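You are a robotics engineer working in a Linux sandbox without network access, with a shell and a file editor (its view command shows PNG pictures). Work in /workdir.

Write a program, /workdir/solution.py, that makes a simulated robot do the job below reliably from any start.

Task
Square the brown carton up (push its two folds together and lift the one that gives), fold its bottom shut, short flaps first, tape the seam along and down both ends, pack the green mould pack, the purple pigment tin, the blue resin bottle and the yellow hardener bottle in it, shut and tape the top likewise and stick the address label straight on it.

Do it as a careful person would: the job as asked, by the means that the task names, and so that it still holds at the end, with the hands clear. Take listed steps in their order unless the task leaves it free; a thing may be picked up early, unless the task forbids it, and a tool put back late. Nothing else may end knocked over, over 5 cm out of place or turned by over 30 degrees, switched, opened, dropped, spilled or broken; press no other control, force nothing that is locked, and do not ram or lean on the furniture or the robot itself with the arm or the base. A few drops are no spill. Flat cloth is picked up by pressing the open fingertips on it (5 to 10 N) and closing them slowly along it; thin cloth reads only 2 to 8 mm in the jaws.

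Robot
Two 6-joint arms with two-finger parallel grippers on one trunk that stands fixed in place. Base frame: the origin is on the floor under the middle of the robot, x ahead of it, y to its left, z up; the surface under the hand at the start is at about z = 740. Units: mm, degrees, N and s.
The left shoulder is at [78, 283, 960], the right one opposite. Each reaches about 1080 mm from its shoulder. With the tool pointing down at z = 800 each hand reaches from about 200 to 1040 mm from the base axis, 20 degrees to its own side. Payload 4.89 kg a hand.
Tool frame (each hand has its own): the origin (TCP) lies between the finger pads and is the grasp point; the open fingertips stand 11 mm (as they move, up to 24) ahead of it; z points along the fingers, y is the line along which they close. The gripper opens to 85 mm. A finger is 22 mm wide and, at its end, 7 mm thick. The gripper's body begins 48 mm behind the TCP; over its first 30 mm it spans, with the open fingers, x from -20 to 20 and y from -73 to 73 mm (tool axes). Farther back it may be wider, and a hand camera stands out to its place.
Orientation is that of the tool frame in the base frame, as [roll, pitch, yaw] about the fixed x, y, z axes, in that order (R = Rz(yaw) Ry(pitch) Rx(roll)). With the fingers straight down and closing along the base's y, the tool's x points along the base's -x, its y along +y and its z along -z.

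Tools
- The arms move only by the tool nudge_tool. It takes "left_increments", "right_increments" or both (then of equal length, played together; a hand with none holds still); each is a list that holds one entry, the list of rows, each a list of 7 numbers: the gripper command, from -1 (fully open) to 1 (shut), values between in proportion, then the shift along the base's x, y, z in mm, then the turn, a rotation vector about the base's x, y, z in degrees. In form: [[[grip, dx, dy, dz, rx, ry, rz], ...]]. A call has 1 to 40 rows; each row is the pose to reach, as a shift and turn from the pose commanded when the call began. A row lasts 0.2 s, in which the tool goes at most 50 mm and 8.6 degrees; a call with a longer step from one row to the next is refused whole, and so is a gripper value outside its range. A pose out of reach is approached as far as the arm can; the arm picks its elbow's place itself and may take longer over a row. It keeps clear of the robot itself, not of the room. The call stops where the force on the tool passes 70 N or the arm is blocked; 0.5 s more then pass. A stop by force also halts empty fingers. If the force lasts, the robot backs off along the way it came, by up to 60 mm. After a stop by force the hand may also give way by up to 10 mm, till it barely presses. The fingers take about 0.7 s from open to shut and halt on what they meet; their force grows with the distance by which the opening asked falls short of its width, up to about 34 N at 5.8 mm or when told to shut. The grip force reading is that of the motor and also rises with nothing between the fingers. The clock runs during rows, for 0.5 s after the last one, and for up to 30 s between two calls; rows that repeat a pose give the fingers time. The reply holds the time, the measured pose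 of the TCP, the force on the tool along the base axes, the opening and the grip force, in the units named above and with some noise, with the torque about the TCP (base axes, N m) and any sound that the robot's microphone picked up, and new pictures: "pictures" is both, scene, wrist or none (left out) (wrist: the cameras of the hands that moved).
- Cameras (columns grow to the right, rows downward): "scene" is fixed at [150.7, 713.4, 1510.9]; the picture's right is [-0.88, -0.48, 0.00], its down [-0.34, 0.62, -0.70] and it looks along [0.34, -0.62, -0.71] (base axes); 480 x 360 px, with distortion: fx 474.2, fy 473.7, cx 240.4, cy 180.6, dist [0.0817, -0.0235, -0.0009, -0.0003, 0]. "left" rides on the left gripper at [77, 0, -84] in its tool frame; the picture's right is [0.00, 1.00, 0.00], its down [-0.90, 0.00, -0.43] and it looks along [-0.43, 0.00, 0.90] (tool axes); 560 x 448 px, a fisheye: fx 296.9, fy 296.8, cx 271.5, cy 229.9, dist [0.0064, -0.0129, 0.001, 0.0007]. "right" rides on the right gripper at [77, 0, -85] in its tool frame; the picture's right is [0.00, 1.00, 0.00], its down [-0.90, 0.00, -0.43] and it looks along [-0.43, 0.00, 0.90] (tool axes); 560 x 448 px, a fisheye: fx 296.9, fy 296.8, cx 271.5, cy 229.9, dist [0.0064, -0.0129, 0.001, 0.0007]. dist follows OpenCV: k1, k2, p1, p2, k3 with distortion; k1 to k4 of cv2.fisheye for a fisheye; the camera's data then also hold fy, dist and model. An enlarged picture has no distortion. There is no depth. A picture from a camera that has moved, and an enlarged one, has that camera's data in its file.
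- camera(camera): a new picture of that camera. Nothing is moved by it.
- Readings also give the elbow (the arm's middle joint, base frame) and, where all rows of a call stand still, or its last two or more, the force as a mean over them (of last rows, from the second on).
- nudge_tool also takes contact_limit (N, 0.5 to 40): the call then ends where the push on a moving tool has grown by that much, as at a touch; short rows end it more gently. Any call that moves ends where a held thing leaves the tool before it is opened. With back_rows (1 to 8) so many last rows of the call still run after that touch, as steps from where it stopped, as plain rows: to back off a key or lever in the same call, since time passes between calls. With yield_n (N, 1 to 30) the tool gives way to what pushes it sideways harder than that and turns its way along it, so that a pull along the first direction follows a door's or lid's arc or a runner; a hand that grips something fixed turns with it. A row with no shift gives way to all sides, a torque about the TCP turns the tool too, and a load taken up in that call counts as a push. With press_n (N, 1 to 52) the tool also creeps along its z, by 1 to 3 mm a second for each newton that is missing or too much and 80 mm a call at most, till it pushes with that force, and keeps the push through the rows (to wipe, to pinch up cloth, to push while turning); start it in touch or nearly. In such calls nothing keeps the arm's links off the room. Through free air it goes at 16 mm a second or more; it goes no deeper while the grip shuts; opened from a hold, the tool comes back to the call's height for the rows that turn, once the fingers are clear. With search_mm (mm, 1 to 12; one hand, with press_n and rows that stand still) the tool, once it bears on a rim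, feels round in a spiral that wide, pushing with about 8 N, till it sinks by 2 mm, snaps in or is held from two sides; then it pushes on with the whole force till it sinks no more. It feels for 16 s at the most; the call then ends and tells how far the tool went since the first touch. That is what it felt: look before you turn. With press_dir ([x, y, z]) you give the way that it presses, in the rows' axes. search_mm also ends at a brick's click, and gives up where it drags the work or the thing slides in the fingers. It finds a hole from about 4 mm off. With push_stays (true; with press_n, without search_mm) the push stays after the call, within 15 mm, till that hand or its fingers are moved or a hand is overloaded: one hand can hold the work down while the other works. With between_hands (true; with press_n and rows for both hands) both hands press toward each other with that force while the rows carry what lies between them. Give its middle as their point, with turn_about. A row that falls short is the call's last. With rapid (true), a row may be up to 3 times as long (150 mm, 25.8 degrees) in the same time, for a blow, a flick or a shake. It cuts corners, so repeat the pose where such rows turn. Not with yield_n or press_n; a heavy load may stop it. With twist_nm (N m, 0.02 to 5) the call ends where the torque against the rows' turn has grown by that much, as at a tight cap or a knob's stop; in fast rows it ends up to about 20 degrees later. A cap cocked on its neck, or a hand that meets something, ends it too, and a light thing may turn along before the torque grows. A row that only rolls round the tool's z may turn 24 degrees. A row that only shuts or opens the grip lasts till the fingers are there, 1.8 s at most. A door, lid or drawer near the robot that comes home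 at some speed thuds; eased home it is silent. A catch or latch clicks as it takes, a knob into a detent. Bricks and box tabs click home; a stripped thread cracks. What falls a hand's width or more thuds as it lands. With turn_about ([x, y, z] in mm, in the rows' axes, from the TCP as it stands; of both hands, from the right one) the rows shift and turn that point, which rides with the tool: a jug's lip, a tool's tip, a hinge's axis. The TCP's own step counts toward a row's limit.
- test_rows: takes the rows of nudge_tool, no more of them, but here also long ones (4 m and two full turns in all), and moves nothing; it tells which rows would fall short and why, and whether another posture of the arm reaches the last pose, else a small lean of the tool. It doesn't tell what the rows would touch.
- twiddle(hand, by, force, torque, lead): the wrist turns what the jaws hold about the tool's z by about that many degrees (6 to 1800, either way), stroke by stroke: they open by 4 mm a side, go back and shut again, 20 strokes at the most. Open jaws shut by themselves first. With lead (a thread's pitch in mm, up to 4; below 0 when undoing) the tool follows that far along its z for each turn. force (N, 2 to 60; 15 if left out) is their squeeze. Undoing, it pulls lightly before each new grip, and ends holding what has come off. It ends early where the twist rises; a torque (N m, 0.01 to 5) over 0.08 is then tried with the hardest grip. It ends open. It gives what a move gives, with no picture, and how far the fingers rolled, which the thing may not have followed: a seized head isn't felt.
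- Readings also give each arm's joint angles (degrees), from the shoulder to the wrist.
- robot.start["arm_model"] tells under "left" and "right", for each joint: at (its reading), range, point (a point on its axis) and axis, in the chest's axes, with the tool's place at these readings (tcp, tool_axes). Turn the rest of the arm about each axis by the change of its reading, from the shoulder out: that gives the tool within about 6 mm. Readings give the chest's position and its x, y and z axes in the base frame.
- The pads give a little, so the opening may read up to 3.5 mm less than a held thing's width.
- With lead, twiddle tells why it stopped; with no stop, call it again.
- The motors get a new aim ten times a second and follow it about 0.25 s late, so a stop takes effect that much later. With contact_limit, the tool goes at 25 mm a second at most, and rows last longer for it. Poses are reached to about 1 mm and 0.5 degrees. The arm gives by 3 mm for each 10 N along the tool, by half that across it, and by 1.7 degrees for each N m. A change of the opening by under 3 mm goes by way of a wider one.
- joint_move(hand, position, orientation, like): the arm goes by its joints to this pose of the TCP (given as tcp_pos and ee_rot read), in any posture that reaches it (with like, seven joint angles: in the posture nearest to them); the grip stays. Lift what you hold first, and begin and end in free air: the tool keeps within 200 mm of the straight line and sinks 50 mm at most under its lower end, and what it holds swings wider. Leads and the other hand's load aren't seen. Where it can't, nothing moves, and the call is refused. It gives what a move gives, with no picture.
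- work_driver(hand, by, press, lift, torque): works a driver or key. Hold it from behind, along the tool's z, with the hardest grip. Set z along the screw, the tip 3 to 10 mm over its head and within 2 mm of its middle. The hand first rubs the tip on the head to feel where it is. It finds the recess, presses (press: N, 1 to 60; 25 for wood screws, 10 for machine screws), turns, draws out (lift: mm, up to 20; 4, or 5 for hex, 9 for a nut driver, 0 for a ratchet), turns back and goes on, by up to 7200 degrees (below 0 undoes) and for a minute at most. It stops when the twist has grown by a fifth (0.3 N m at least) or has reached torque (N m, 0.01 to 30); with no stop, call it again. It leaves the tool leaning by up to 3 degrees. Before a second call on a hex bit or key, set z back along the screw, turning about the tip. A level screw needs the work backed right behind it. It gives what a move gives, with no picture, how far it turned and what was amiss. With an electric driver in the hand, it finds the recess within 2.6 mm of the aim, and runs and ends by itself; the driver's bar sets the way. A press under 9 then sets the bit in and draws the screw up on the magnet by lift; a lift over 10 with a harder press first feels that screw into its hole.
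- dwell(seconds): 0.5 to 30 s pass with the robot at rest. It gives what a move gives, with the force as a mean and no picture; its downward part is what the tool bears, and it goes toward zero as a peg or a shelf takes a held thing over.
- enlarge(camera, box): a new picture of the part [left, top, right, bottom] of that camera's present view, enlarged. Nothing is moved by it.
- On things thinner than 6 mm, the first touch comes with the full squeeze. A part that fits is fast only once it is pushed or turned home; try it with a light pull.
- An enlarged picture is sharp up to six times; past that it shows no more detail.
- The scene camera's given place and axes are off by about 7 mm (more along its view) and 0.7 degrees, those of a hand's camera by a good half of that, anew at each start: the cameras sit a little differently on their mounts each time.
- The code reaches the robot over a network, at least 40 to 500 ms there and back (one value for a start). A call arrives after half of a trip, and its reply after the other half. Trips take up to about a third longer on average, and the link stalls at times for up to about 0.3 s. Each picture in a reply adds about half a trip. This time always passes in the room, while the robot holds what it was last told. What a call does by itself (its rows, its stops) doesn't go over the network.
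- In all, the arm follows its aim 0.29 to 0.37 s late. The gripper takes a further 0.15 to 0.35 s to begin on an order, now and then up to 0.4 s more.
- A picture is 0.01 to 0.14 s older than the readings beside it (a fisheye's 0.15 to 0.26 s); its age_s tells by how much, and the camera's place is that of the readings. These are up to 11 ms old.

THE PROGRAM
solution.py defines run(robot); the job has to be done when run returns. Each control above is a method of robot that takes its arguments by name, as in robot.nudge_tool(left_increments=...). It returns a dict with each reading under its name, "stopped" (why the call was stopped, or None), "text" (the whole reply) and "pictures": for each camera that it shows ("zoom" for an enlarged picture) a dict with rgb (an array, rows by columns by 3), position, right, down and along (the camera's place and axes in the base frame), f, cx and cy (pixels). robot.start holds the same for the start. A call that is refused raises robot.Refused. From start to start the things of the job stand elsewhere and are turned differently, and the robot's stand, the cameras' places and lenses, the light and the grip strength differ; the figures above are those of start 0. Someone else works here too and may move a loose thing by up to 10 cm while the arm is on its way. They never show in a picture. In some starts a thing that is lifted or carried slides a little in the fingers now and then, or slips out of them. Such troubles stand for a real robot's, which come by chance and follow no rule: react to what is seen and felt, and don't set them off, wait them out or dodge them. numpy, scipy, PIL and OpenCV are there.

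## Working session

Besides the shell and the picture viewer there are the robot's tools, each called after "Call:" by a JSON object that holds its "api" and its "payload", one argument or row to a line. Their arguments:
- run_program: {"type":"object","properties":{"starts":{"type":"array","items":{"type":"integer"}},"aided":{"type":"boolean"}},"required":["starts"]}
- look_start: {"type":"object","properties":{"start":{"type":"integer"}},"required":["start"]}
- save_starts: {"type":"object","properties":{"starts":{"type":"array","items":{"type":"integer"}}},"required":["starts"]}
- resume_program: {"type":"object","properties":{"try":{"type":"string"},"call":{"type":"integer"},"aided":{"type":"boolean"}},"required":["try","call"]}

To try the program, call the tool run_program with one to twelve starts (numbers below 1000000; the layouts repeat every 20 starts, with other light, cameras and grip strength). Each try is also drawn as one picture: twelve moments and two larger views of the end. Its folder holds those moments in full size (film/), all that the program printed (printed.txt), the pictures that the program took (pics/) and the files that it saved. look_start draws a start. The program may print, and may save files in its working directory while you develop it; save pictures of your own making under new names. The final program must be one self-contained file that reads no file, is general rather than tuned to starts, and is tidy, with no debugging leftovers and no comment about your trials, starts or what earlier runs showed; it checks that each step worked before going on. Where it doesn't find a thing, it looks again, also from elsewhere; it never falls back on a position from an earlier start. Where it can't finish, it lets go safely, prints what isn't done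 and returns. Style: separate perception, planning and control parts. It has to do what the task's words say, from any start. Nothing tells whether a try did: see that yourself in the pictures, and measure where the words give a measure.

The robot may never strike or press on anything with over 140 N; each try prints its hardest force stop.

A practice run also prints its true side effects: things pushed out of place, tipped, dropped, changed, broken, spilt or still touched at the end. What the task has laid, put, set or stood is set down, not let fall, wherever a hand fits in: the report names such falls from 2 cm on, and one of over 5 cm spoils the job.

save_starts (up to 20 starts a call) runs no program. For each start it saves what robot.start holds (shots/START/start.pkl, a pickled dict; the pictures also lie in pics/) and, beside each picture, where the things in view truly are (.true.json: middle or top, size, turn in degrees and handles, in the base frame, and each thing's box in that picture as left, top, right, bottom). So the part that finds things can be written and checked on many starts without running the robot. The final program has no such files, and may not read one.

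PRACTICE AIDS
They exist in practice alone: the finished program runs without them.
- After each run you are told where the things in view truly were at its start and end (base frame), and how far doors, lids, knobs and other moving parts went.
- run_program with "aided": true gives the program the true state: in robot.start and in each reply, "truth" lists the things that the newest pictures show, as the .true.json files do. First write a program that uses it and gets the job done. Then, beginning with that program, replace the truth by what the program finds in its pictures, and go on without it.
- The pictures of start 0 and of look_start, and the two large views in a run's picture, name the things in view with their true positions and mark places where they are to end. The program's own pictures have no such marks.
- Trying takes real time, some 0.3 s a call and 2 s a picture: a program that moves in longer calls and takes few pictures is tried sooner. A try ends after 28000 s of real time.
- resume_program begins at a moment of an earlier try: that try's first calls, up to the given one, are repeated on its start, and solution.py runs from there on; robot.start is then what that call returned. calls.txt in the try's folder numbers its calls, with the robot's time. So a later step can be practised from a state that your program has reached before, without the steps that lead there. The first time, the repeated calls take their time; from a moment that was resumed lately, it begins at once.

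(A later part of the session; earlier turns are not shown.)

```bash
cd /workdir && cat plan.py
```

```text
from base import *

# ================================================================ planning: room for the arms

ROOMY, TIGHT = 20.0, 6.0


def densify(paths, step, angle):
    """Waypoints of one or both hands, filled in evenly and in step."""
    dense = {hand: [path[0]] for hand, path in paths.items()}
    for k in range(1, len(next(iter(paths.values())))):
        count = max(max(d / step, a / angle) for d, a in (path[k - 1].apart(path[k]) for path in paths.values()))
        count = max(1, int(np.ceil(count - 1e-6)))
        for hand, path in paths.items():
            dense[hand] += [path[k - 1].toward(path[k], i / count) for i in range(1, count)] + [path[k]]
    return dense


class Motion:
    """Waypoints of one or both hands in named stages, with the jaws' openings and what the hands carry."""

    def __init__(self, openings, loads=None, **stages):
        self.openings, self.loads, self.stages = openings, loads or {}, stages
        self.paths = {hand: [pose for stage in stages.values() for pose in stage[hand]] for hand in openings}
        self.start = {hand: path[0] for hand, path in self.paths.items()}
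        self.freight = np.zeros((0, 4))

    def __getitem__(self, stage):
        return self.stages[stage]

    def sweeps(self):
        dense = densify(self.paths, 40, 15)
        return {hand: Sweep(hand, path, self.openings[hand], self.loads.get(hand)) for hand, path in dense.items()}

    def ease(self):
        between = [ball_gap(a.balls, b.balls) for a, b in itertools.combinations(self.sweeps.values(), 2)]
        return 2 * min([sweep.ease() for sweep in self.sweeps.values()] + between)

    @property
    def balls(self):
        return np.vstack([sweep.links(3).reshape(-1, 4) for sweep in self.sweeps.values()] + [self.freight])

    def room(self, obstacles):
        return balls_to(self.balls, obstacles, min(self.ease, 45)) if self.ease > 0 else self.ease


def roomiest(motions, obstacles, enough=ROOMY):
    motion, room = best_of(motions, lambda motion: motion.room(obstacles), enough)
    motion.margin = room
    return motion


def leaning(tilt):
    """Fingers down and leaning toward -x, with the camera toward +x."""
    return ry(tilt) @ rz(180) @ DOWN


def joint_line(hand, start, end):
    """Poses along a straight line in joint space."""
    q0, q1 = (joints_for(hand, pose.p, pose.R) for pose in (start, end))
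    p, R, _ = arm_at(hand, q0 + (q1 - q0) * np.linspace(0, 1, 13)[1:-1, None])
    return [start, *map(Frame, p, R), end]


def straight_line(hand, start, end):
    return [start.toward(end, part) for part in np.linspace(0, 1, 13)]


def plan_travel(starts, goals, openings, loads, obstacles):
    """A way through free air; a hand without a goal stands still. Returns None if there is none."""
    def motion(paths):
        count = len(next(iter(paths.values())))
        return Motion(openings, loads, way={hand: paths.get(hand, [starts[hand]] * count) for hand in HANDS})

    ends = min(motion({hand: [poses[hand]] for hand in goals}).room(obstacles) for poses in (starts, goals))
    wanted = min(30.0, ends - 2)
    rises = ((0, 0), (60, 60), (0, 120), (120, 0), (140, 140), (0, 240), (240, 0), (240, 240))
    ways = (motion({hand: [starts[hand], *line(hand, starts[hand] + rise * Z, goal + fall * Z), goal] for hand, goal in goals.items()})
            for rise, fall in rises for line in (straight_line, joint_line))
    way = roomiest(ways, obstacles, wanted)
    return {hand: way.paths[hand] for hand in goals} if way.margin >= min(wanted, 10.0) else None


def plan_rest(hand, motions, obstacles):
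    """A pose in which a hand is out of the other's way."""
    busy = np.vstack([motion.balls for motion in motions])[None]
    poses = [Frame((x, y * SIDE[hand], 1100), DOWN) for x, y in ((480, 330), (450, 480), (420, 620), (330, 760), (150, 860))]
    sweeps = {pose: Sweep(hand, [pose], 85) for pose in poses}
    return best_of(poses, lambda pose: min(sweeps[pose].gap(obstacles), ball_gap(sweeps[pose].balls, busy)), 90)[0]


def viewpoint(eye, target, facing, above=8):
    """Tool pose that puts the hand's camera at `eye`, with the target a little above the picture's middle.

    `facing` is the heading from the camera toward the fingers."""
    along, ahead = unit(target - eye), level(facing)
    right = unit(np.cross(ahead + Z * dot(ahead, along), along))
    return Frame(eye, np.column_stack([right, np.cross(along, right), along]) @ rx(-above)) @ EYE.inverse()


def plan_look(target, bearings, obstacles, rise=290.0):
    """Poses from which hands look down on a point, each from about its bearing."""
    def pose(bearing, reach, twist):
        return viewpoint(target + reach * level(bearing) + rise * Z, target, bearing + 180 + twist)

    return {hand: roomiest((Motion({hand: 85}, view={hand: [pose(bearing + off, reach, twist)]})
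                            for reach in (230, 170, 110) for off in (0, 12, -12, 25, -25) for twist in (0, 30, -30)), obstacles, 40).start[hand]
            for hand, bearing in bearings.items()}


# ================================================================ planning: making up the carton


SLIDE = 125.0  # how far the carton slides toward the lifting hand as it opens


def squaring(flat, holder, lifter):
    """One hand backs the fold that stays down, the other squeezes the rising fold and lifts it past upright."""
    def hold(y, z, tilt=8):
        return flat @ fingertip(vec(0, STAYING_FOLD + y, z), rz(90) @ leaning(tilt), 40, -1)

    def lift(y, z):
        return flat @ fingertip(vec(0, RISING_FOLD + y, z), rz(90) @ leaning(-8), 40, 1)

    def arc(angle, radius, lead=0):
        return lift(130 - SLIDE * (1 - cos(min(angle, 90))) - radius * cos(angle) + lead, 4 + radius * sin(angle))

    def backing(angle, squeeze):
        tilt = np.interp(angle, (55, 107), (8, 42))
        z = 0.6 + 22 * sin(tilt) + np.interp(angle, (60, 100), (0, 4))
        wall = (z - 4) / np.tan(np.radians(angle)) if angle > 65 else 0
        return hold(1 - SLIDE * (1 - cos(min(angle, 90))) - squeeze + np.interp(angle, (60, 90), (0, 2)) - wall, z, tilt)

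    def rising(steps):
        return {holder: [backing(*step) for step in steps],
                lifter: [arc(angle, np.interp(angle, (30, 70, 90, 107), (134, 132, 130, 129)), squeeze) for angle, squeeze in steps]}

    last, out = backing(107, 0), flat.R[:, 1]
    aside = Frame(last.p + 130 * out + 220 * Z, hold(0, 0, 25).R)
    return Motion({holder: 40, lifter: 40},
                  down={holder: [hold(9, 100), hold(9, 10)], lifter: [lift(-9, 100), lift(-9, 10)]},
                  squeeze={holder: [hold(y, 3.6) for y in (9, 1, -11)], lifter: [lift(y, 8) for y in (-9, -1, 11)]},
                  open=rising([(8, 11), (14, 10), (20, 7), (30, 3)]),
                  rise=rising([(40, 1)] + [(angle, 0) for angle in (50, 60, 70, 80, 90, 99, 107)]),
                  hand_over={holder: [last, last + 7 * out + 14 * Z, last + 30 * out + 70 * Z, aside], lifter: [arc(110, 128, 1)] * 4},
                  over={holder: [aside] * 3, lifter: [arc(116, 129, 4), arc(123, 130, 8), arc(129, 131, 10)]},
                  press={holder: [aside], lifter: [arc(142, 131, 10)]},
                  back={holder: [aside] * 6, lifter: [arc(125, 131, 8), arc(115, 132, 6), arc(105, 133, 4), arc(95, 135, 2), arc(88, 150), arc(88, 190)]})


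def plan_squaring(flat, obstacles):
    return roomiest((squaring(flat, hand, OTHER[hand]) for hand in HANDS), obstacles)


def squared(flat):
    """The carton as it lies after squaring, described from its bottom."""
    return Carton(flat @ Frame((0, 78 - SLIDE, HALF[LONG] + BOARD), ry(-90) @ rz(90)))


def plan_drag(flat, goal, obstacles):
    """The open fingertips of one hand press on the flat carton and slide it."""
    places = [flat.toward(goal, part) for part in (0.25, 0.5, 0.75, 1)]

    def dragging(hand, yaw):
        grip = fingertip(vec(0, 0, 9), rz(yaw) @ DOWN, 85)
        return Motion({hand: 85}, down={hand: [flat @ grip + 110 * Z, flat @ grip + 12 * Z]},
                      slide={hand: [place @ grip for place in places]}, up={hand: [goal @ grip + 110 * Z]})

    motion = roomiest((dragging(hand, yaw) for hand in HANDS for yaw in (0, 90, -90)), obstacles)
    motion.freight = np.vstack([flat_block(place).balls(2) for place in places])
    return motion


def plan_flat_place(bench):
    """The nearest place to which the flat carton can slide and where it can be squared and taken up."""
    obstacles, rim = bench.obstacles("carton", *GOODS), flat_block(Frame()).balls(2)
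    least_gap = min(balls_to(carried(bench.flat, rim), obstacles) - 1, 10)

    def room(goal):
        if min(balls_to(carried(bench.flat.toward(goal, part), rim), obstacles) for part in (0.3, 0.6, 1)) < least_gap:
            return -np.inf
        margin = plan_squaring(goal, obstacles).margin
        if margin < TIGHT or not bench.supports(goal @ patch((-60, 60), (-150, 150), 0)):
            return min(margin, 0)
        return min(margin, plan_carry(squared(goal), squared(goal), SHORT, obstacles).margin)

    if room(bench.flat) >= 8:
        return bench.flat
    moves = itertools.product(range(-90, 91, 15), range(-90, 91, 15), (0, -12, 12, -24, 24))
    moves = sorted(moves, key=lambda move: np.hypot(*move[:2]) + 3 * abs(move[2]))
    return best_of((moved(bench.flat, move) for move in moves[:400]), room, 18)[0]


def carrying(start, goal, wall, pitch, height, tilt):
    """Both hands squeeze a pair of walls, the left one `wall`, and carry the carton to a new pose."""
    grip = Frame(start.frame.p, rz(start.wall(wall).yaw - 90))
    end = goal.frame @ start.frame.inverse() @ grip
    yaw = wrap(heading(end.R[:, 1]) - heading(grip.R[:, 1]))
    roll = rotvec(grip.R.T @ rz(-yaw) @ end.R)[1]
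    hull = start.hull()
    hull = Block(grip.inverse() @ hull.frame, 2 * hull.half)

    def hands(*steps):
        return {hand: [pose @ Frame(R=ry(pitch - roll / 2) @ rz(90 * SIDE[hand])) @ fingertip(X * (HALF[wall % 2] + BOARD + gap), leaning(tilt), 60, -1)
                       for pose, gap in steps] for hand in HANDS}

    def aloft(part):
        R = rz(yaw * part) @ grip.R @ ry(roll * part)
        lowest = (hull.corners() @ R.T)[:, 2].min()
        return Frame((*(grip.p + (end.p - grip.p) * part)[:2], max(height, TABLE + 14 - lowest)), R)

    flight = [aloft(part) for part in np.linspace(0, 1, 10)] + [end + 6 * Z]
    motion = Motion({hand: 60 for hand in HANDS}, near=hands((grip + 90 * Z, 35), (grip, 16)), squeeze=hands((grip, -3.5)),
                    carry=hands(*((pose, -3.5) for pose in flight)), down=hands((end - 5 * Z, -3.5)),
                    off=hands((end, 8), (end, 16)), away=hands((end + 110 * Z, 40)))
    motion.freight = np.vstack([carried(pose, hull.balls(6)) for pose in flight[::2]])
    return motion


def plan_carry(start, goal, kind, obstacles):
    left = max((kind, kind + 2), key=lambda k: dot(start.wall(k).R[:, 0], vec(0.3, 1, 0)))
    walls = [left] if abs(start.wall(left).R[1, 0]) > 0.5 else [left, (left + 2) % 4]
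    return roomiest((carrying(start, goal, wall, pitch, height, tilt) for tilt in (25, 35) for height in (0, 900, 955) for wall in walls
                     for pitch in (10, 0, 20, -8, -15, -22, 30)), obstacles)


def plan_carries(start, routes, kind, obstacles):
    """The best of several series of places through which the carton could be carried."""
    def room(route):
        margin = np.inf
        for before, after in zip([start, *route], route):
            margin = min(margin, plan_carry(before, after, kind, obstacles).margin)
            if margin < 0:
                break
        return margin

    return best_of(routes, room, 15)[0]


def plan_standing_up(tube, spot, obstacles):
    """Places through which the squared carton comes to stand bottom up at the work spot."""
    def standing(place, yaw):
        return Carton(on_table(*place[:2], yaw)).set_down()

    def lying(place, yaw):
        return tube.changed(frame=Frame((*place[:2], tube.frame.p[2]), rz(yaw - tube.frame.yaw) @ tube.frame.R))

    side, here = np.sign(sin(tube.frame.yaw)), tube.frame.p
    ends = [standing(spot.p, spot.yaw + half) for half in (0, 180)]
    middles = [(place, side * 90 + yaw) for place in (spot.p, (spot.p + here) / 2, here) for yaw in (0, -20, 20)]
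    routes = [[end] for end in ends if abs(wrap(end.frame.yaw - tube.frame.yaw)) < 35]
    routes += [[standing(*middle), end] for middle in middles for end in ends if abs(wrap(middle[1] - tube.frame.yaw)) < 60]
    routes += [[lying(*middle), standing(*middle), end] for middle in middles[:3] for end in ends]
    return plan_carries(tube, routes, SHORT, obstacles)


def plan_turning_over(carton, obstacles):
    """The two quarter turns that bring the carton's other end up, at about the same place."""
    def route(way, ahead):
        return [carton.changed(frame=carton.frame @ Frame(X * shift, ry(way * angle))).set_down() for angle, shift in ((90, ahead), (180, 0))]

    return plan_carries(carton, (route(way, ahead) for way in (1, -1) for ahead in (25, 0, 55, -30)), LONG, obstacles)


def flap_push(carton, wall, angle, reach, tilt, opening, gap=0):
    """Tool pose whose fingers bear on a flap's outer face, `reach` from its hinge."""
    R, out, along = leaning(tilt), vec(cos(angle), 0, sin(angle)), vec(-sin(angle), 0, cos(angle))
    hinge = Z * HINGE[wall % 2] + out * BOARD
    if angle < -tilt:
        return carton.wall(wall) @ fingertip(hinge + FLAP * along + (FLAP - reach) * R[:, 2] + gap * R[:, 0], R, opening, -1)
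    return carton.wall(wall) @ fingertip(hinge + reach * along + out * (gap + 11 * abs(out @ R[:, 0])), R, opening)


def folding(carton, left):
    """Both hands fold a pair of flaps in, far enough to stay when they spring back."""
    walls, short = {"left": left, "right": (left + 2) % 4}, left % 2 == SHORT
    opening, first = 14 if short else 60, min(carton.upper[list(walls.values())]) - 4

    def poses(angles, gap=0):
        return {hand: [flap_push(carton, wall, angle, 48 if short else np.interp(angle, (30, 84), (50, 40)),
                                 np.interp(angle, *(((60, 120), (15, 10)) if short else ((-40, 0), (42, 30)))), opening, gap)
                       for angle in angles] for hand, wall in walls.items()}

    def raised(stage, up, out):
        return {hand: [path[0] + up * Z + out * carton.wall(walls[hand]).R[:, 0]] for hand, path in stage.items()}

    middle, last, rest = (100, 154, 65) if short else (45, 93, 25)
    first = min(first, rest)
    beside = poses([first], 14)
    return Motion({hand: opening for hand in HANDS}, above=raised(beside, 70, 0 if short else 40), beside=beside,
                  fold=poses([*np.arange(first, middle, 14), middle]), crease=poses(np.linspace(middle, last, 6)[1:]),
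                  back=poses(np.linspace(last, rest, 7)[1:]), away=raised(poses([rest]), 100, 40 if short else 70))


def plan_folding(carton, kind, obstacles):
    return roomiest((folding(carton, left) for left in ((0, 2) if kind == SHORT else (1,))), obstacles)


def splaying(carton):
    """Both hands bend the long flaps outward, out of the way of the packing."""
    def poses(angles, gap=0, rise=0):
        def pose(angle):
            R, inward = leaning(15), vec(-cos(angle), 0, sin(angle))
            return fingertip(Z * (HINGE[LONG] + rise) + 48 * vec(sin(angle), 0, cos(angle)) + inward * (gap + 11 * abs(inward @ R[:, 0])), R, 60)
        return {hand: [carton.wall(wall) @ pose(angle) for angle in angles] for hand, wall in zip(HANDS, (1, 3))}

    return Motion({hand: 60 for hand in HANDS}, above=poses([0], 12, 50), inside=poses([0], 12), bend=poses([0, 15, 30, 45, 60, 75, 90, 100, 110]),
                  back=poses([90, 75, 60]), clear=poses([50], 10), away=poses([50], 10, 80))


# ================================================================ planning: taping

USUAL_GRIP = Frame((-52, -18, -6.5), leaning(-35))
WALL_TILTS, CUT_TILTS = (-5, 58), (50, 44, 38, 33, 28)


def gun_pose(carton, x, z, tilt):
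    """The gun with its roller on the seam's line, ready to roll toward -x."""
    R = rz(-90) @ ry(90) @ rz(tilt)
    return carton.frame @ Frame(vec(x, 0, z) - R @ ROLLER, R)


def tape_route():
    """Stations of the roller: x, z, the gun's tilt, the slope of the surface's normal from upright, the force."""
    wall, top = END + ROLLER_RADIUS, TOP + ROLLER_RADIUS
    first, last = WALL_TILTS

    def along(xs):
        return [(x, top, np.interp(x, (-80, -40, 0, 40, 88), (last, 42, 25, 10, first)), 0, np.interp(x, (-80, -20), (5.5, 9))) for x in xs]

    return dict(near=[(wall + 30, 60, first, 90, 0), (wall + 15, -2, first, 90, 0)],
                up=[(wall, z, first, 90, 4.5) for z in (-2, 10, 22, 34)],
                corner=[(wall, TOP - 6, first, 90, 4.5)] + [(END + 12 * sin(a), TOP + 12 * cos(a), first, a, 4) for a in (90, 60, 30, 0)],
                held=along((88, 72, 56, 40)), free=along((24, 8, -8, -24, -42, -60, -78)), edge=along((-92,)),
                hop=[(x, z, last, 0, 0) for x, z in ((-104, top), (-112, 58), (-116, 46), (-116, 33))],
                down=[(-wall, z, last, -90, 5) for z in (33, 24, 15, 6, -3)],
                cut=[(-wall, -3, tilt, -90, 3.5) for tilt in CUT_TILTS],
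                off=[(-wall - 30, -3, 45, -90, 0), (-wall - 40, 70, 45, -90, 0)])


def holding(carton, x, pitch, yaw):
    """The left hand's poses, with its openings, as it comes down on both long flaps and shuts them."""
    return [(carton.frame @ fingertip(vec(x, 0, z), ry(pitch) @ rz(yaw) @ DOWN, opening), opening)
            for z, opening in ((135, 85), (85, 85), (78, 70), (68, 56), (58, 44), (49, 44))]


def plan_taping(carton, grip, obstacles):
    """The gun's motion, and the left hand's holds at the near and at the far end while it rolls."""
    route, loads = tape_route(), {"right": carried(grip.inverse(), GUN_BALLS)}

    def gun(*stages):
        return [gun_pose(carton, *station[:3]) @ grip for stage in stages for station in route[stage][::2] + route[stage][-1:]]

    def with_hold(path, x, pitch, yaw):
        hold = holding(carton, x, pitch, yaw)
        motion = Motion({"left": 60, "right": 22}, loads, roll={"left": [hold[-1][0]] * len(path) + [hold[0][0]], "right": path + path[-1:]})
        motion.hold = hold
        return motion

    def best_hold(path, x, pitches):
        return roomiest((with_hold(path, x, pitch, yaw) for yaw in (0, 180) for pitch in pitches), obstacles)

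    return [best_hold(gun("near", "up", "corner", "held"), -55, (-10, -20, 0)),
            best_hold(gun("off", "cut", "down", "hop", "edge")[::-1][::-1], 60, (0, 10, -10)),
            roomiest([Motion({"right": 22}, loads, roll={"right": gun("free")})], obstacles)]


def plan_gun_pick(gun, obstacles):
    """The right hand takes the handle with its camera toward the head; the jaws may turn the gun a little."""
    def picking(tilt, skew):
        grip = gun @ Frame((-48, -18, 0), rz(skew) @ leaning(-tilt))
        motion = Motion({"right": 60}, down={"right": [grip + 130 * Z, grip]})
        motion.gun = gun @ Frame((-48, -18, 0), rz(skew)) @ Frame((48, 18, 0))
        motion.freight = np.vstack([carried(motion.gun + rise * Z, GUN_BALLS) for rise in (0, 40)]) if skew else motion.freight
        return motion

    return roomiest((picking(tilt, skew) for skew in (0, -7, 7, -14, 14, -20, 20) for tilt in (15, 22, 28)), obstacles)


# ================================================================ planning: goods and label


def goods_grip(item, tilt):
    return fingertip(Z * (item.height - item.depth + 3), rz(90) @ leaning(-tilt), item.width)


def picking(item, foot, hand, yaw, tilt):
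    grip = goods_grip(item, tilt)
    pose = foot.turned(yaw) @ grip
    rise = Z if abs(tilt) < 10 else -pose.R[:, 2]
    motion = Motion({hand: item.width + 16}, down={hand: [pose + 130 * rise, pose]})
    motion.hand, motion.grip, motion.foot = hand, grip, foot.turned(yaw)
    motion.freight = np.vstack([item.block(foot + step * rise).balls() for step in (25, 50, 80)])
    return motion


def plan_pick(item, foot, hands, tilts, obstacles):
    def twist(option):
        pose = foot.turned(option[1]) @ goods_grip(item, 0)
        return abs(joints_for(option[0], pose.p, pose.R)[5]) + 400 * hands.index(option[0])

    options = sorted(itertools.product(hands, range(0, 360, 90 if item.square else 15)), key=twist)
    return roomiest((picking(item, foot, hand, yaw, tilt) for tilt in tilts for hand, yaw in options), obstacles)


def packing_tilt(item):
    return 8 if item.lean else 3


def plan_put(item, carton, hand, obstacles):
    """The way of a held item into the carton; the low ones lean so that they reach its ends."""
    def putting(yaw):
        edge, (x, y) = -np.sign(item.lean) * item.width / 2 * X, item.place
        grip = goods_grip(item, packing_tilt(item))
        way = [carton.frame @ Frame(vec(x * part, y, FLOOR + z) + edge, ry(-item.lean)) @ Frame(-edge, rz(yaw)) @ grip
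               for z, part in ((185, 0.5), (60, 0.8), (8, 1))]
        return Motion({hand: item.width + 10}, down={hand: way})

    return roomiest((putting(yaw) for yaw in ((0, 180) if item.place[1] <= 0 or True else (180, 0))), obstacles)


def plan_parking(item, bench, busy):
    """A free place for an item that is in the way of some motions, and the pick and the put that bring it there."""
    obstacles, foot = bench.obstacles(item), bench.goods[item]
    pick = plan_pick(item, foot, ("right", "left"), (3, 20, -20, 35, -35), obstacles)
    busy = np.vstack([motion.balls for motion in busy])
    busy = busy[busy[:, 2] - busy[:, 3] < TABLE + 140]

    def room(place):
        block = item.block(place)
        if not bench.supports(block.corners()):
            return -np.inf
        free = min(balls_to(busy, [block]), balls_to(block.balls(), obstacles) - 15)
        return min(free, picking(item, place, pick.hand, 0, 0).room(obstacles)) if free > TIGHT else free

    places = sorted((pick.foot + vec(x, y, 0) for x in range(-400, 401, 20) for y in range(-400, 401, 20)), key=lambda place: norm(place.p - foot.p))
    place, margin = best_of(places, room, 25)
    require(min(margin, pick.margin) > 2, f"there is no room to move the {item.name} aside")
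    return pick, place


def pinching(slope, roll):
    """Fingers along +x and sloping down, closing across a sheet."""
    return ry(slope - 90) @ rz(roll) @ DOWN


PINCH = 13.0


def plan_peeling(label, obstacles):
    """The right hand pinches the label's free end and draws it off the feeder."""
    def peeling(slope, roll):
        pose = label @ fingertip(vec(PINCH - 50, 0, LABEL_HEIGHT - 1.5 + 10 * sin(slope)), pinching(slope, roll), 0)
        back = -label.R[:, 0]
        motion = Motion({"right": 30}, near={"right": [pose + 45 * back + 70 * Z, pose + 40 * back]}, pinch={"right": [pose]},
                        draw={"right": [pose + 65 * back + 6 * Z]}, up={"right": [pose + 75 * back + 130 * Z]})
        motion.roll = roll
        return motion

    return roomiest((peeling(slope, roll) for slope in (25, 30, 35, 40) for roll in (90, -90)), obstacles)


def label_place(carton, side=-1):
    return carton.frame @ Frame((0, 33 * side, TOP))


def plan_labelling(carton, roll, obstacles):
    """The right hand lays the label down from its far end; the left one presses it on."""
    def labelling(side, slope, pitch, yaw):
        place, overhang = label_place(carton, side), LABEL_PART - PINCH

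        def lay(x, z):
            return place @ fingertip(vec(x, 0, z) - overhang * vec(cos(slope), 0, -sin(slope)), pinching(slope, roll), 0)

        def dab(x, z):
            return place @ fingertip(vec(x, 0, z), ry(pitch) @ rz(yaw) @ DOWN, 20)

        arc = [lay(50 - 66 * cos(angle), 66 * sin(angle)) for angle in (46, 38, 25, 12, 4, 1)]
        out = arc[-1] + place.R @ vec(-26, 0, 4)
        aside = dab(60, 150) + place.R[:, 1] * 100
        motion = Motion({"left": 20, "right": 16}, lay={"left": [aside] * 7, "right": [lay(0, 110), *arc]},
                        press={"left": [dab(17, 70), dab(17, 8)], "right": arc[-1:] * 2},
                        out={"left": [dab(17, 0)] * 2, "right": [out, out + place.R @ vec(-20, 0, 60)]})
        motion.place, motion.dab = place, dab
        return motion

    return roomiest((labelling(side, slope, pitch, yaw) for side in (-1, 1) for slope in (32, 38)
                     for pitch, yaw in ((10, 180), (0, 180), (10, 0), (20, 180))), obstacles)


# ================================================================ planning: the work spot


def carries(start, route, kind, obstacles):
    return [plan_carry(before, after, kind, obstacles) for before, after in zip([start, *route], route)]


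def work_steps(bench):
    """Planners for the motions at a work spot: those that come while the goods stand about, and the later ones."""
    obstacles, without_gun = bench.obstacles("carton", *GOODS), bench.obstacles("carton", "gun", *GOODS)

    def bottom_up(spot):
        return Carton(spot).set_down()

    def upright(spot):
        return Carton(spot, lower=SHUT).set_down()

    def turning(spot):
        taped = bottom_up(spot).changed(upper=SHUT)
        return carries(taped, plan_turning_over(taped, obstacles), LONG, obstacles)

    return ([lambda spot: plan_taping(bottom_up(spot), USUAL_GRIP, without_gun), turning,
             lambda spot: [plan_folding(bottom_up(spot), kind, obstacles) for kind in (SHORT, LONG)],
             lambda spot: [roomiest([splaying(upright(spot))], obstacles)]],
            [lambda spot: plan_taping(upright(spot), USUAL_GRIP, without_gun),
             lambda spot: [plan_folding(upright(spot).with_flaps(LONG, -60), kind, obstacles) for kind in (SHORT, LONG)],
             lambda spot: [plan_labelling(upright(spot), 90, bench.obstacles("carton", "label", *GOODS))]])


def plan_work_spot(bench):
    """Where on the table the carton is folded, packed and taped: with room, and with few goods in the way."""
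    early, late = work_steps(bench)
    steps, best = late + early, 0

    def room(spot):
        nonlocal best
        margin = np.inf
        for step in list(steps):
            margin = min(margin, *(motion.margin for motion in step(spot)))
            if margin <= best:
                steps.insert(0, steps.pop(steps.index(step)))
                break
        best = max(best, margin)
        return margin

    def cost(spot):
        zone = Block(spot @ Frame(10 * X), (290, 290, 100), 40)
        crowd = sum(zone.distance(foot.p) < item.width / 2 for item, foot in bench.goods.items())
        return np.hypot(spot.p[0] - 515, spot.p[1] - 30) + 2.5 * abs(spot.yaw) + 60 * crowd

    obstacles, outline = bench.obstacles("carton", *GOODS), Block(Frame((0, 0, 50)), (220, 250, 100)).balls(5)
    spots = [on_table(x, y, yaw) for x in range(390, 700, 25) for y in range(-95, 230, 25) for yaw in range(-45, 46, 15)]
    spots = (spot for spot in sorted(spots, key=cost)
             if bench.supports(spot @ patch((-100, 100), (-70, 70))) and balls_to(carried(spot, outline), obstacles) > 0)
    spot, margin = best_of(itertools.islice(spots, 300), room, 14)
    require(margin > 2, "there is no room on the table to work on the carton")
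    return spot


def plan_job(bench):
    """Where the carton is squared and where it is worked on, and the motions that the goods must be clear of."""
    obstacles, flat, spot = bench.obstacles("carton", *GOODS), plan_flat_place(bench), plan_work_spot(bench)
    motions = [plan_squaring(flat, obstacles), *(motion for step in work_steps(bench)[0] for motion in step(spot))]
    motions += carries(squared(flat), plan_standing_up(squared(flat), spot, obstacles), SHORT, obstacles)
    motions[0].freight = squared(flat).hull().balls(4)
    return flat, spot, motions + ([] if flat is bench.flat else [plan_drag(bench.flat, flat, obstacles)])
```

```bash
cd /workdir && cat eyes.py
```

```text
from base import *

# ================================================================ perception: pictures


COLOURS = {  # log red/green and log blue/green against the table's wood, their spread, log brightness from and to
    "green": (-0.51, -0.02, 0.11, -0.9, 1), "purple": (0.15, 0.82, 0.17, -1.2, 1), "blue": (-0.56, 0.62, 0.17, -1, 1),
    "yellow": (0.03, -0.85, 0.25, -0.9, 1), "red": (0.68, 0.16, 0.2, -0.8, 1), "orange": (0.19, -0.38, 0.13, -1, 1),
    "white": (-0.16, 0.22, 0.08, 0.25, 2), "dark": (-0.2, 0.27, 0.1, -2, -0.1), "mat": (0.06, 0.38, 0.08, -0.6, 1),
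    "wood": (0.0, -0.01, 0.07, -0.9, 1), "card": (0.02, -0.06, 0.04, -0.9, 1)}


def remembered(method):
    @functools.wraps(method)
    def recall(self, key):
        store = vars(self).setdefault("results", {})
        if (method, key) not in store:
            store[method, key] = method(self, key)
        return store[method, key]
    return recall


class Image:
    """Colours and edges of an image whose `project` maps points to pixels."""

    def logs(self):
        return np.log((self.rgb + 4.0) / (self.wood + 4)).astype(np.float32)

    @remembered
    def colour(self, name):
        """How well each pixel shows a colour, from 0 to 1."""
        red, blue, spread, darkest, brightest = COLOURS[name]
        logs = cv2.GaussianBlur(self.logs, (0, 0), 0.7)
        off = ((logs[..., 0] - logs[..., 1] - red) ** 2 + (logs[..., 2] - logs[..., 1] - blue) ** 2) / spread ** 2
        bright = logs.max(-1)
        return (self.open / (1 + off ** 2) * np.clip(np.minimum(bright - darkest, brightest - bright) * 6, 0, 1)).astype(np.float32)

    @remembered
    def edges(self, blur):
        """Edge strength from 0 to 1, as a vector at twice the edge's angle."""
        logs = cv2.GaussianBlur(self.logs, (0, 0), 0.9)
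        across, down = (cv2.Sobel(logs, cv2.CV_32F, *order, scale=1 / 8) for order in ((1, 0), (0, 1)))
        field = np.dstack([dot(across, across) - dot(down, down), 2 * dot(across, down)])
        size = norm(field)[..., None] + 1e-9
        field = field / size * (np.sqrt(size) / (np.sqrt(size) + 0.04)) * self.open[..., None]
        return cv2.GaussianBlur(field.astype(np.float32), (0, 0), blur) * np.float32(np.sqrt(max(1, blur / 1.5)))


class Mosaic(Image):
    """The bench from straight above at one height: the median of all pictures."""

    def __init__(self, pictures, z, step=2.0):
        self.grid, self.step, self.wood = plane_grid(*BENCH, step, z), step, vec(120, 100, 75)
        layers = []
        for picture in pictures:
            pixels = picture.project(self.grid)
            layers.append(np.where(sample(picture.open, pixels)[..., None] > 0.99, sample(picture.logs, pixels), np.inf))
        count = np.isfinite(layers).sum(0)
        self.open = (count[..., 0] > 0).astype(np.float32)
        bright = np.array(layers)[..., 1:2]
        with np.errstate(invalid="ignore"):
            parts = np.concatenate([bright, np.nan_to_num(layers - bright, nan=np.inf)], -1)
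        middle = np.nan_to_num(np.take_along_axis(np.sort(parts, 0), count[None, ..., :1] // 2 % len(layers), 0)[0], posinf=0)
        self.logs = (middle[..., :1] + middle[..., 1:]).astype(np.float32)

    def project(self, points):
        return (points[..., 1::-1] - self.grid[0, 0, 1::-1]) / self.step


class Picture(Image):
    """A picture of a hand's camera, with its geometry."""

    def __init__(self, hand, data, mount, wood):
        self.hand, self.rgb = hand, np.ascontiguousarray(data["rgb"])
        self.given = Frame(data["position"], turn(rotvec(np.column_stack([data["right"], data["down"], data["along"]]))))
        self.frame = self.given @ mount
        self.focal, self.middle = vec(data["f"], data.get("fy", data["f"])), vec(data["cx"], data["cy"])
        self.dist = data["dist"]
        self.open = np.ones(self.rgb.shape[:2], np.float32)
        self.wood = wood

    def stretch(self, angle):
        return 1 + angle ** 2 * np.polyval(self.dist[::-1], angle ** 2)

    def project(self, points):
        local = (points - self.frame.p) @ self.frame.R
        off = np.hypot(local[..., 0], local[..., 1]) + 1e-9
        angle = np.minimum(np.arctan2(off, local[..., 2]), 1.5)
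        return self.middle + self.focal * local[..., :2] * (angle * self.stretch(angle) / off)[..., None]

    def sights(self, pixels):
        """Directions of pixels in the camera's own axes."""
        flat = (pixels - self.middle) / self.focal
        angle = off = norm(flat) + 1e-9
        for _ in range(5):
            angle = off / self.stretch(angle)
        return np.concatenate([flat * (np.sin(angle) / off)[..., None], np.cos(angle)[..., None]], -1)

    def at_height(self, pixels, z):
        rays = self.sights(pixels) @ self.frame.R.T
        return self.frame.p + rays * ((z - self.frame.p[2]) / rays[..., 2:])

    def hide(self, balls):
        """Marks what the robot's own parts cover, and the dark rim of the lens."""
        rows, columns = self.open.shape
        rays = self.sights(np.stack(np.meshgrid(np.arange(2, columns, 4), np.arange(2, rows, 4)), -1))
        local = (balls[:, :3] - self.frame.p) @ self.frame.R
        near = norm(local) > balls[:, 3] + 8
        limit = np.sqrt(1 - ((balls[near, 3] + 3) / norm(local[near])) ** 2)
        covered = (rays @ unit(local[near]).T > limit).any(-1) | (rays[..., 2] < cos(58))
        self.open = cv2.resize((~covered).astype(np.float32), (columns, rows), interpolation=cv2.INTER_NEAREST)


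def sample(image, pixels):
    """Values of an image at any array of pixels, zero outside it."""
    flat = pixels.reshape(-1, 2).astype(np.float32)
    padded = np.resize(flat, (len(flat) // 512 + 1, 512, 2))
    values = cv2.remap(image, padded, None, cv2.INTER_LINEAR)
    return values.reshape(-1, *image.shape[2:])[:len(flat)].reshape(*pixels.shape[:-1], *image.shape[2:])


def plane_grid(x_range, y_range, step, z=TABLE):
    return np.stack(np.broadcast_arrays(np.arange(*x_range, step)[:, None], np.arange(*y_range, step)[None], z), -1).astype(float)


BENCH = (150, 1100), (-620, 620)


def calibrate(pictures):
    """How each camera really sits on its mount, from features seen in several pictures."""
    grid, sift, found = plane_grid(*BENCH, 1.25), cv2.SIFT_create(1200, contrastThreshold=0.02), []
    for picture in pictures:
        pixels = picture.project(grid)
        grey = cv2.cvtColor(picture.rgb, cv2.COLOR_RGB2GRAY)
        view = sample(cv2.convertScaleAbs(grey, alpha=110 / np.median(grey)), pixels)
        mask = cv2.erode((sample(picture.open, pixels) > 0.99).astype(np.uint8), np.ones((15, 15)))
        keys, codes = sift.detectAndCompute(view, mask)
        places = sample(grid.astype(np.float32), np.array([key.pt for key in keys]) - 0.25)
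        found.append((picture.sights(picture.project(places)), codes, places))
    pairs = []
    for i, j in zip(*np.triu_indices(len(pictures), 1)):
        (sights_i, codes_i, places_i), (sights_j, codes_j, places_j) = found[i], found[j]
        matches = [(m.queryIdx, m.trainIdx) for m, n in cv2.BFMatcher().knnMatch(codes_i, codes_j, k=2) if m.distance < 0.7 * n.distance]
        matches = np.array([(a, b) for a, b in matches if norm(places_i[a] - places_j[b]) < 120]).reshape(-1, 2).astype(int)
        if len(matches) > 5 and norm(pictures[i].given.p - pictures[j].given.p) > 60:
            pairs.append((pictures[i], pictures[j], sights_i[matches[:, 0]], sights_j[matches[:, 1]]))

    def mounts(values):
        return {hand: Frame(part[:3], turn(part[3:] / 10)) for hand, part in zip(HANDS, values.reshape(2, 6))}

    def misses(values):
        mount, errors = mounts(values), [values / 10]
        for one, other, sights_a, sights_b in pairs:
            a, b = one.given @ mount[one.hand], other.given @ mount[other.hand]
            rays_a, rays_b, base = sights_a @ a.R.T, sights_b @ b.R.T, unit(b.p - a.p)
            normal_a, normal_b = np.cross(base, rays_a), np.cross(base, rays_b)
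            errors.append(300 * dot(normal_a, rays_b) / np.hypot(norm(normal_a), norm(normal_b)))
        return np.concatenate(errors)

    values = np.zeros(12)
    for scale in (3.0, 1.0, 0.3):
        values = least_squares(misses, values, loss="cauchy", f_scale=scale, max_nfev=20).x
    return mounts(values)


def wood_colour(pictures):
    """The colour of the table's wood in one camera, for its white balance."""
    grid = plane_grid((300, 800), (-200, 350), 6.0)
    logs = np.log(np.vstack([sample(p.rgb, p.project(grid))[sample(p.open, p.project(grid)) > 0.99] for p in pictures]) + 1.0)
    logs = logs[(np.abs(logs[:, 0] - logs[:, 2] - 0.55) < 0.35) & (np.diff(logs) < 0).all(1)]
    return np.exp(np.median(logs - logs[:, 1:2], 0) + np.median(logs[:, 1]))


# ================================================================ perception: matching


def ring(radius, x=0, y=0, count=12):
    return vec(x, y, 0) + radius * level(np.arange(count) * 360 / count)


def match_colours(pictures, marks, window, yaws, step, base=TABLE):
    """Scores a thing's marks (colour, height, points, weight) all over a window. Returns scores, places and yaws."""
    margin = int(max(norm(points).max() for _, _, points, _ in marks) / step) + 1
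    ranges = [(low - margin * step, high + margin * step) for low, high in window]
    layers = {}
    for height in {height for _, height, _, _ in marks}:
        grid = plane_grid(*ranges, step, base + height)
        pixels = [picture.project(grid) for picture in pictures]
        seen = sum(sample(picture.open, at) for picture, at in zip(pictures, pixels))
        for colour in {colour for colour, at, _, _ in marks if at == height}:
            layers[colour, height] = sum(sample(p.colour(colour), at) for p, at in zip(pictures, pixels)) / (seen + 0.03 * len(pictures))
    places = grid[margin:-margin, margin:-margin, :2]
    scores = np.zeros((len(yaws), *places.shape[:2]), np.float32)
    for score, yaw in zip(scores, yaws):
        for colour, height, points, weight in marks:
            for i, j in np.rint(points @ rz(yaw)[:2].T / step).astype(int) + margin:
                score += weight / len(points) * layers[colour, height][i:i + len(score), j:j + score.shape[1]]
    return scores.max(0), places, np.asarray(yaws)[scores.argmax(0)]


def spot(pictures, marks, window, yaws, step=4.0, base=TABLE, allowed=None):
    """The best match of a thing's marks, and its score."""
    scores, places, turns = match_colours(pictures, marks, window, yaws, step, base)
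    if allowed is not None:
        scores = np.where(allowed(places), scores, -1)
    best = np.unravel_index(scores.argmax(), scores.shape)
    fine = turns[best] + np.arange(-4, 4.1, 1) * (len(yaws) > 1)
    scores, places, turns = match_colours(pictures, marks, around(places[best], 2 * step), np.unique(fine), 1.0, base)
    scores = cv2.GaussianBlur(scores, (0, 0), 1.0)
    best = np.unravel_index(scores.argmax(), scores.shape)
    return on_table(*places[best], turns[best], base), float(scores[best])


def around(place, reach):
    return [(middle - reach, middle + reach) for middle in place[:2]]


def line(start, end, gap=8.0):
    """Points along an edge, each with the edge's direction."""
    start, end = vec(*start), vec(*end)
    count = max(2, int(norm(end - start) / gap))
    return np.array([(start + (end - start) * (k + 0.5) / count, unit(end - start)) for k in range(count)])


def outline(corners, gap=8.0):
    return np.vstack([line(a, b, gap) for a, b in zip(corners, np.roll(corners, -1, 0))])


def circle(radius, z, x=0, y=0, count=20):
    angles = np.arange(count) * 360 / count
    return np.stack([vec(x, y, z) + radius * level(angles), level(angles + 90)], 1)


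def rectangle(x_range, y_range, z, gap=8.0):
    return outline([(x_range[i], y_range[j], z) for i, j in ((0, 0), (0, 1), (1, 1), (1, 0))], gap)


def edge_strength(image, points, directions, blur):
    """How strongly an image shows an edge at each point, along its direction."""
    pixels = image.project(points)
    way = unit(image.project(points + directions) - pixels)
    field = sample(image.edges(blur), pixels)
    return field[..., 0] * (way[..., 1] ** 2 - way[..., 0] ** 2) - field[..., 1] * 2 * way[..., 0] * way[..., 1]


def match_edges(views, pose, moves, blur):
    """Mean edge strength for shifts and turns (x, y, yaw) of a pose. A view is an image and the edges that it shows."""
    total, count = 0, 0
    c, s = cos(moves[:, 2:]), sin(moves[:, 2:])
    for image, edges in views:
        x, y, z = np.moveaxis(edges @ pose.R.T, -1, 0).reshape(3, 1, -1)
        moved = np.stack([c * x - s * y, s * x + c * y, z + 0 * c], -1).reshape(len(moves), -1, 2, 3)
        points = moved[:, :, 0] + pose.p + (moves * (1, 1, 0))[:, None]
        total, count = total + edge_strength(image, points, moved[:, :, 1], blur).sum(1), count + len(edges)
    return total / max(count, 1)


def lattice(reach, step, turn_reach, turn_step):
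    shifts, turns = (np.arange(-int(r / s), int(r / s) + 1) * s for r, s in ((reach, step), (turn_reach, turn_step)))
    return np.stack(np.meshgrid(shifts, shifts, turns), -1).reshape(-1, 3)


def align(views, pose, reach, turn_reach=0.0):
    """Shifts and turns a pose until its edges lie on those in the pictures. Returns it with its score."""
    radius = max(norm(edges[:, 0, :2]).max(initial=10) for _, edges in views)
    step = np.clip(reach / 6, 1, 6)
    while True:
        turn_step = np.degrees(step / radius) * 1.3
        moves = lattice(reach, step, turn_reach, turn_step)
        scores = np.concatenate([match_edges(views, pose, part, max(0.7, round(step * 0.6, 1))) for part in np.array_split(moves, len(moves) // 3000 + 1)])
        pose = moved(pose, moves[scores.argmax()])
        if step < 0.4:
            return pose, float(scores.max())
        reach, step, turn_reach = 1.51 * step, step / 2, 1.51 * turn_step * (turn_reach > 0)


class Cameras:
    """Turns replies into pictures, with what was learnt about each hand's camera."""

    def __init__(self):
        self.mounts, self.wood = {hand: Frame() for hand in HANDS}, {hand: vec(120, 100, 75) for hand in HANDS}

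    def pictures(self, reply, loads=None):
        parts = np.vstack([Sweep(hand, [tool_pose(reply, hand)], min(reply[hand + "_opening"], 85), (loads or {}).get(hand)).balls[0] for hand in HANDS])
        pictures = [Picture(hand, reply["pictures"][hand], self.mounts[hand], self.wood[hand]) for hand in HANDS if hand in reply["pictures"]]
        for picture in pictures:
            picture.hide(parts)
        return pictures

    def learn(self, replies):
        """Calibrates from replies that show the bench, and returns their pictures."""
        pictures = [picture for reply in replies for picture in self.pictures(reply)]
        self.mounts = calibrate(pictures)
        self.wood = {hand: wood_colour([picture for picture in pictures if picture.hand == hand]) for hand in HANDS}
        return [picture for reply in replies for picture in self.pictures(reply)]


# ================================================================ perception: the things on the bench


def item_marks(item):
    body, half = item.height - 1.6 * item.cap, item.width / 2
    if item.cap:
        return [(item.colour, body - 8, ring(half - 5), 0.4), (item.colour, 15, ring(half / 2), 0.3), (item.colour, body / 2, ring(half + 7), -0.3),
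                ("white", item.height, ring(item.cap - 4), 0.4), ("white", item.height, ring(item.cap + 5), -0.3)]
    inner, outer = (rectangle((-r, r), (-r, r), 0, 12)[:, 0] if item.square else ring(r) for r in (half - 4, half + 5))
    return [(item.colour, body - 2, inner, 0.6), (item.colour, body / 2, ring(half / 2), 0.4), (item.colour, body - 2, outer, -0.5)]


def find_item(pictures, item, window, base=TABLE, allowed=None):
    """The foot of an item that stands upright, or None."""
    half = item.width / 2
    foot, score = spot(pictures, item_marks(item), window, np.arange(0, 90, 7.5) if item.square else [0.0], base=base, allowed=allowed)
    edges = rectangle((-half, half), (-half, half), item.height, 6) if item.square else circle(item.cap or half, item.height)
    return align([(picture, edges) for picture in pictures], foot, 4, 5 * item.square)[0] if score > 0.38 else None


GUN_MARKS = [("red", 53, ring(26, *ROLL[:2]), 0.3), ("orange", 53, ring(46, *ROLL[:2]), 0.3), ("red", 53, ring(46, *ROLL[:2]), -0.3),
             ("red", 40, patch(range(-145, -35, 12), (-24, -12)), 0.4), ("red", 40, patch(range(-145, -35, 12), (-37, 1)), -0.3)]
GUN_EDGES = np.vstack([circle(38, 53, *ROLL[:2], 28), circle(54.5, 53, *ROLL[:2], 28),
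                       line((-145, -29, 40), (-35, -29, 40), 5), line((-145, -7, 40), (-35, -7, 40), 5)])


def find_gun(pictures, window, yaws=np.arange(0, 360, 6)):
    gun, score = spot(pictures, GUN_MARKS, window, yaws, 5.0)
    return align([(picture, GUN_EDGES) for picture in pictures], gun, 4, 3)[0] + GUN_HEIGHT * Z if score > 0.42 else None


LABEL_MARKS = [("white", LABEL_HEIGHT, np.vstack([patch(range(-45, 50, 10), (-23, 23)), patch((-46, 46), (-12, 0, 12))]), 0.7),
               ("white", LABEL_HEIGHT, np.vstack([patch(range(-45, 50, 10), (-33, 33)), patch((-57, 58), (-12, 0, 12))]), -0.7),
               ("dark", 10, patch(range(25, 140, 20), (-25, 0, 25)), 0.3)]
LABEL_EDGES = rectangle((-50, 50), (-27, 27), LABEL_HEIGHT - 0.5, 6)


def find_label(pictures, window, yaws=np.arange(0, 360, 6)):
    label, score = spot(pictures, LABEL_MARKS, window, yaws)
    return align([(picture, LABEL_EDGES) for picture in pictures], label, 4, 4)[0] if score > 0.5 else None


LEAFLET_MARKS = [("white", 8, patch((12,), range(-200, 201, 20)), 0.6), ("white", 8, patch((-8,), range(-200, 201, 20)), -0.6),
                 ("white", 8, patch((10, 20), (-202, 202)), 0.2), ("white", 8, patch((5, 12), (-222, 222)), -0.2),
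                 ("white", 140, patch((102,), range(-200, 201, 20)), 0.2)]


def find_leaflets(pictures):
    """The leaflets that lean on the wall."""
    found = []
    for _ in range(2):
        def apart(places):
            return np.all([norm(places - other.p[:2]) > 400 for other in found], 0)

        leaflet, score = spot(pictures, LEAFLET_MARKS, BENCH, np.arange(-60, 61, 3), 6.0, allowed=apart)
        found += [leaflet] * (score > 0.65)
    return found


FLAT_EDGES = np.vstack([line((s * x0, y0, z), (s * x1, y1, z), gap) for s in (1, -1) for x0, y0, x1, y1, z, gap in (
    (112, 155, 112, 30, 9, 10), (116, 25, 116, -158, 10, 10), (47, 155, 47, 30, 9, 14), (51, 25, 51, -158, 10, 14),
    (53, 30, 110, 30, 11, 4), (53, 26, 110, 26, 11, 4), (0, 157, 110, 156, 7, 10), (0, -163, 50, -163, 7, 10), (53, -159, 114, -159, 7, 10))])
FLAT_MARKS = [("card", 9, patch((-100, -75, -25, 25, 75, 100), (-145, -100, -50, 0, 55, 100, 145)), 1.0),
              ("card", 9, np.vstack([patch((-128, 128), range(-150, 151, 30)), patch(range(-100, 101, 25), (-175, 170))]), -0.7)]


def find_flat(pictures, window):
    rough, score = spot(pictures, FLAT_MARKS, window, np.arange(0, 180, 5), 6.0)
    views = [(picture, FLAT_EDGES) for picture in pictures]
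    return max((align(views, rough.turned(half), 15, 6) for half in (0, 180)), key=lambda found: found[1])[0] if score > 0.55 else None


class Clutter:
    """The other things on the craft mat, as one low obstacle."""

    top = TABLE + 66

    def __init__(self, pictures, known):
        self.view = Mosaic(pictures, TABLE + 2)
        mat = ndimage.binary_opening(self.view.colour("mat") > 0.4, iterations=4)
        parts, count = ndimage.label(mat)
        mat &= (np.bincount(parts.ravel()) > 1200)[parts]
        self.mat = self.view.grid[mat]
        inside = np.zeros(mat.shape, np.uint8)
        if mat.any():
            cv2.fillConvexPoly(inside, cv2.convexHull(np.argwhere(mat)[:, ::-1].astype(np.int32)), 1)
        taken = inside.astype(bool) & (self.view.colour("mat") < 0.3) & (self.view.colour("wood") * ~ndimage.binary_erosion(inside, iterations=8) < 0.5)
        for block in known:
            taken &= block.distance(self.view.grid * (1, 1, 0) + block.frame.p[2] * Z) > 6
        taken = ndimage.binary_opening(taken, iterations=5)
        self.free = (ndimage.distance_transform_edt(~taken) * self.view.step - 2 if taken.any() else np.full(mat.shape, 500)).astype(np.float32)

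    def distance(self, points):
        pixels = np.clip(self.view.project(points), 0, np.array(self.free.shape[::-1]) - 1)
        aside, above = sample(self.free, pixels), points[..., 2] - self.top
        return np.hypot(np.maximum(aside, 0), np.maximum(above, 0)) + np.minimum(np.maximum(aside, above), 0)


def find_bench(pictures):
    """Everything on the bench, and the names of what was not found."""
    flat, gun, label, leaflets = find_flat(pictures, BENCH), find_gun(pictures, BENCH), find_label(pictures, BENCH), find_leaflets(pictures)

    def before_leaflets(places):
        return np.all([(places - leaflet.p[:2]) @ leaflet.R[:2, 0] < 10 + 500 * (np.abs((places - leaflet.p[:2]) @ leaflet.R[:2, 1]) > 215)
                       for leaflet in leaflets], 0)

    goods = {item: find_item(pictures, item, BENCH, allowed=before_leaflets) for item in GOODS}
    named = {"carton": flat, "tape gun": gun, "label": label, **{item.name: foot for item, foot in goods.items()}}
    missing = [name for name, pose in named.items() if pose is None]
    if missing:
        return None, missing
    known = [flat_block(flat), *gun_blocks(gun), *feeder_blocks(label), *(item.block(foot) for item, foot in goods.items())]
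    clutter = Clutter(pictures, known)
    footprints = [*(block.corners() for block in known), *(leaflet @ patch((0,), (-210, 210)) for leaflet in leaflets), clutter.mat]
    fixed = [clutter, *feeder_blocks(label), *(block for leaflet in leaflets for block in leaflet_blocks(leaflet))]
    return Bench(fixed, ConvexHull(np.vstack(footprints)[:, :2]).equations, flat, gun, label, goods), []
```

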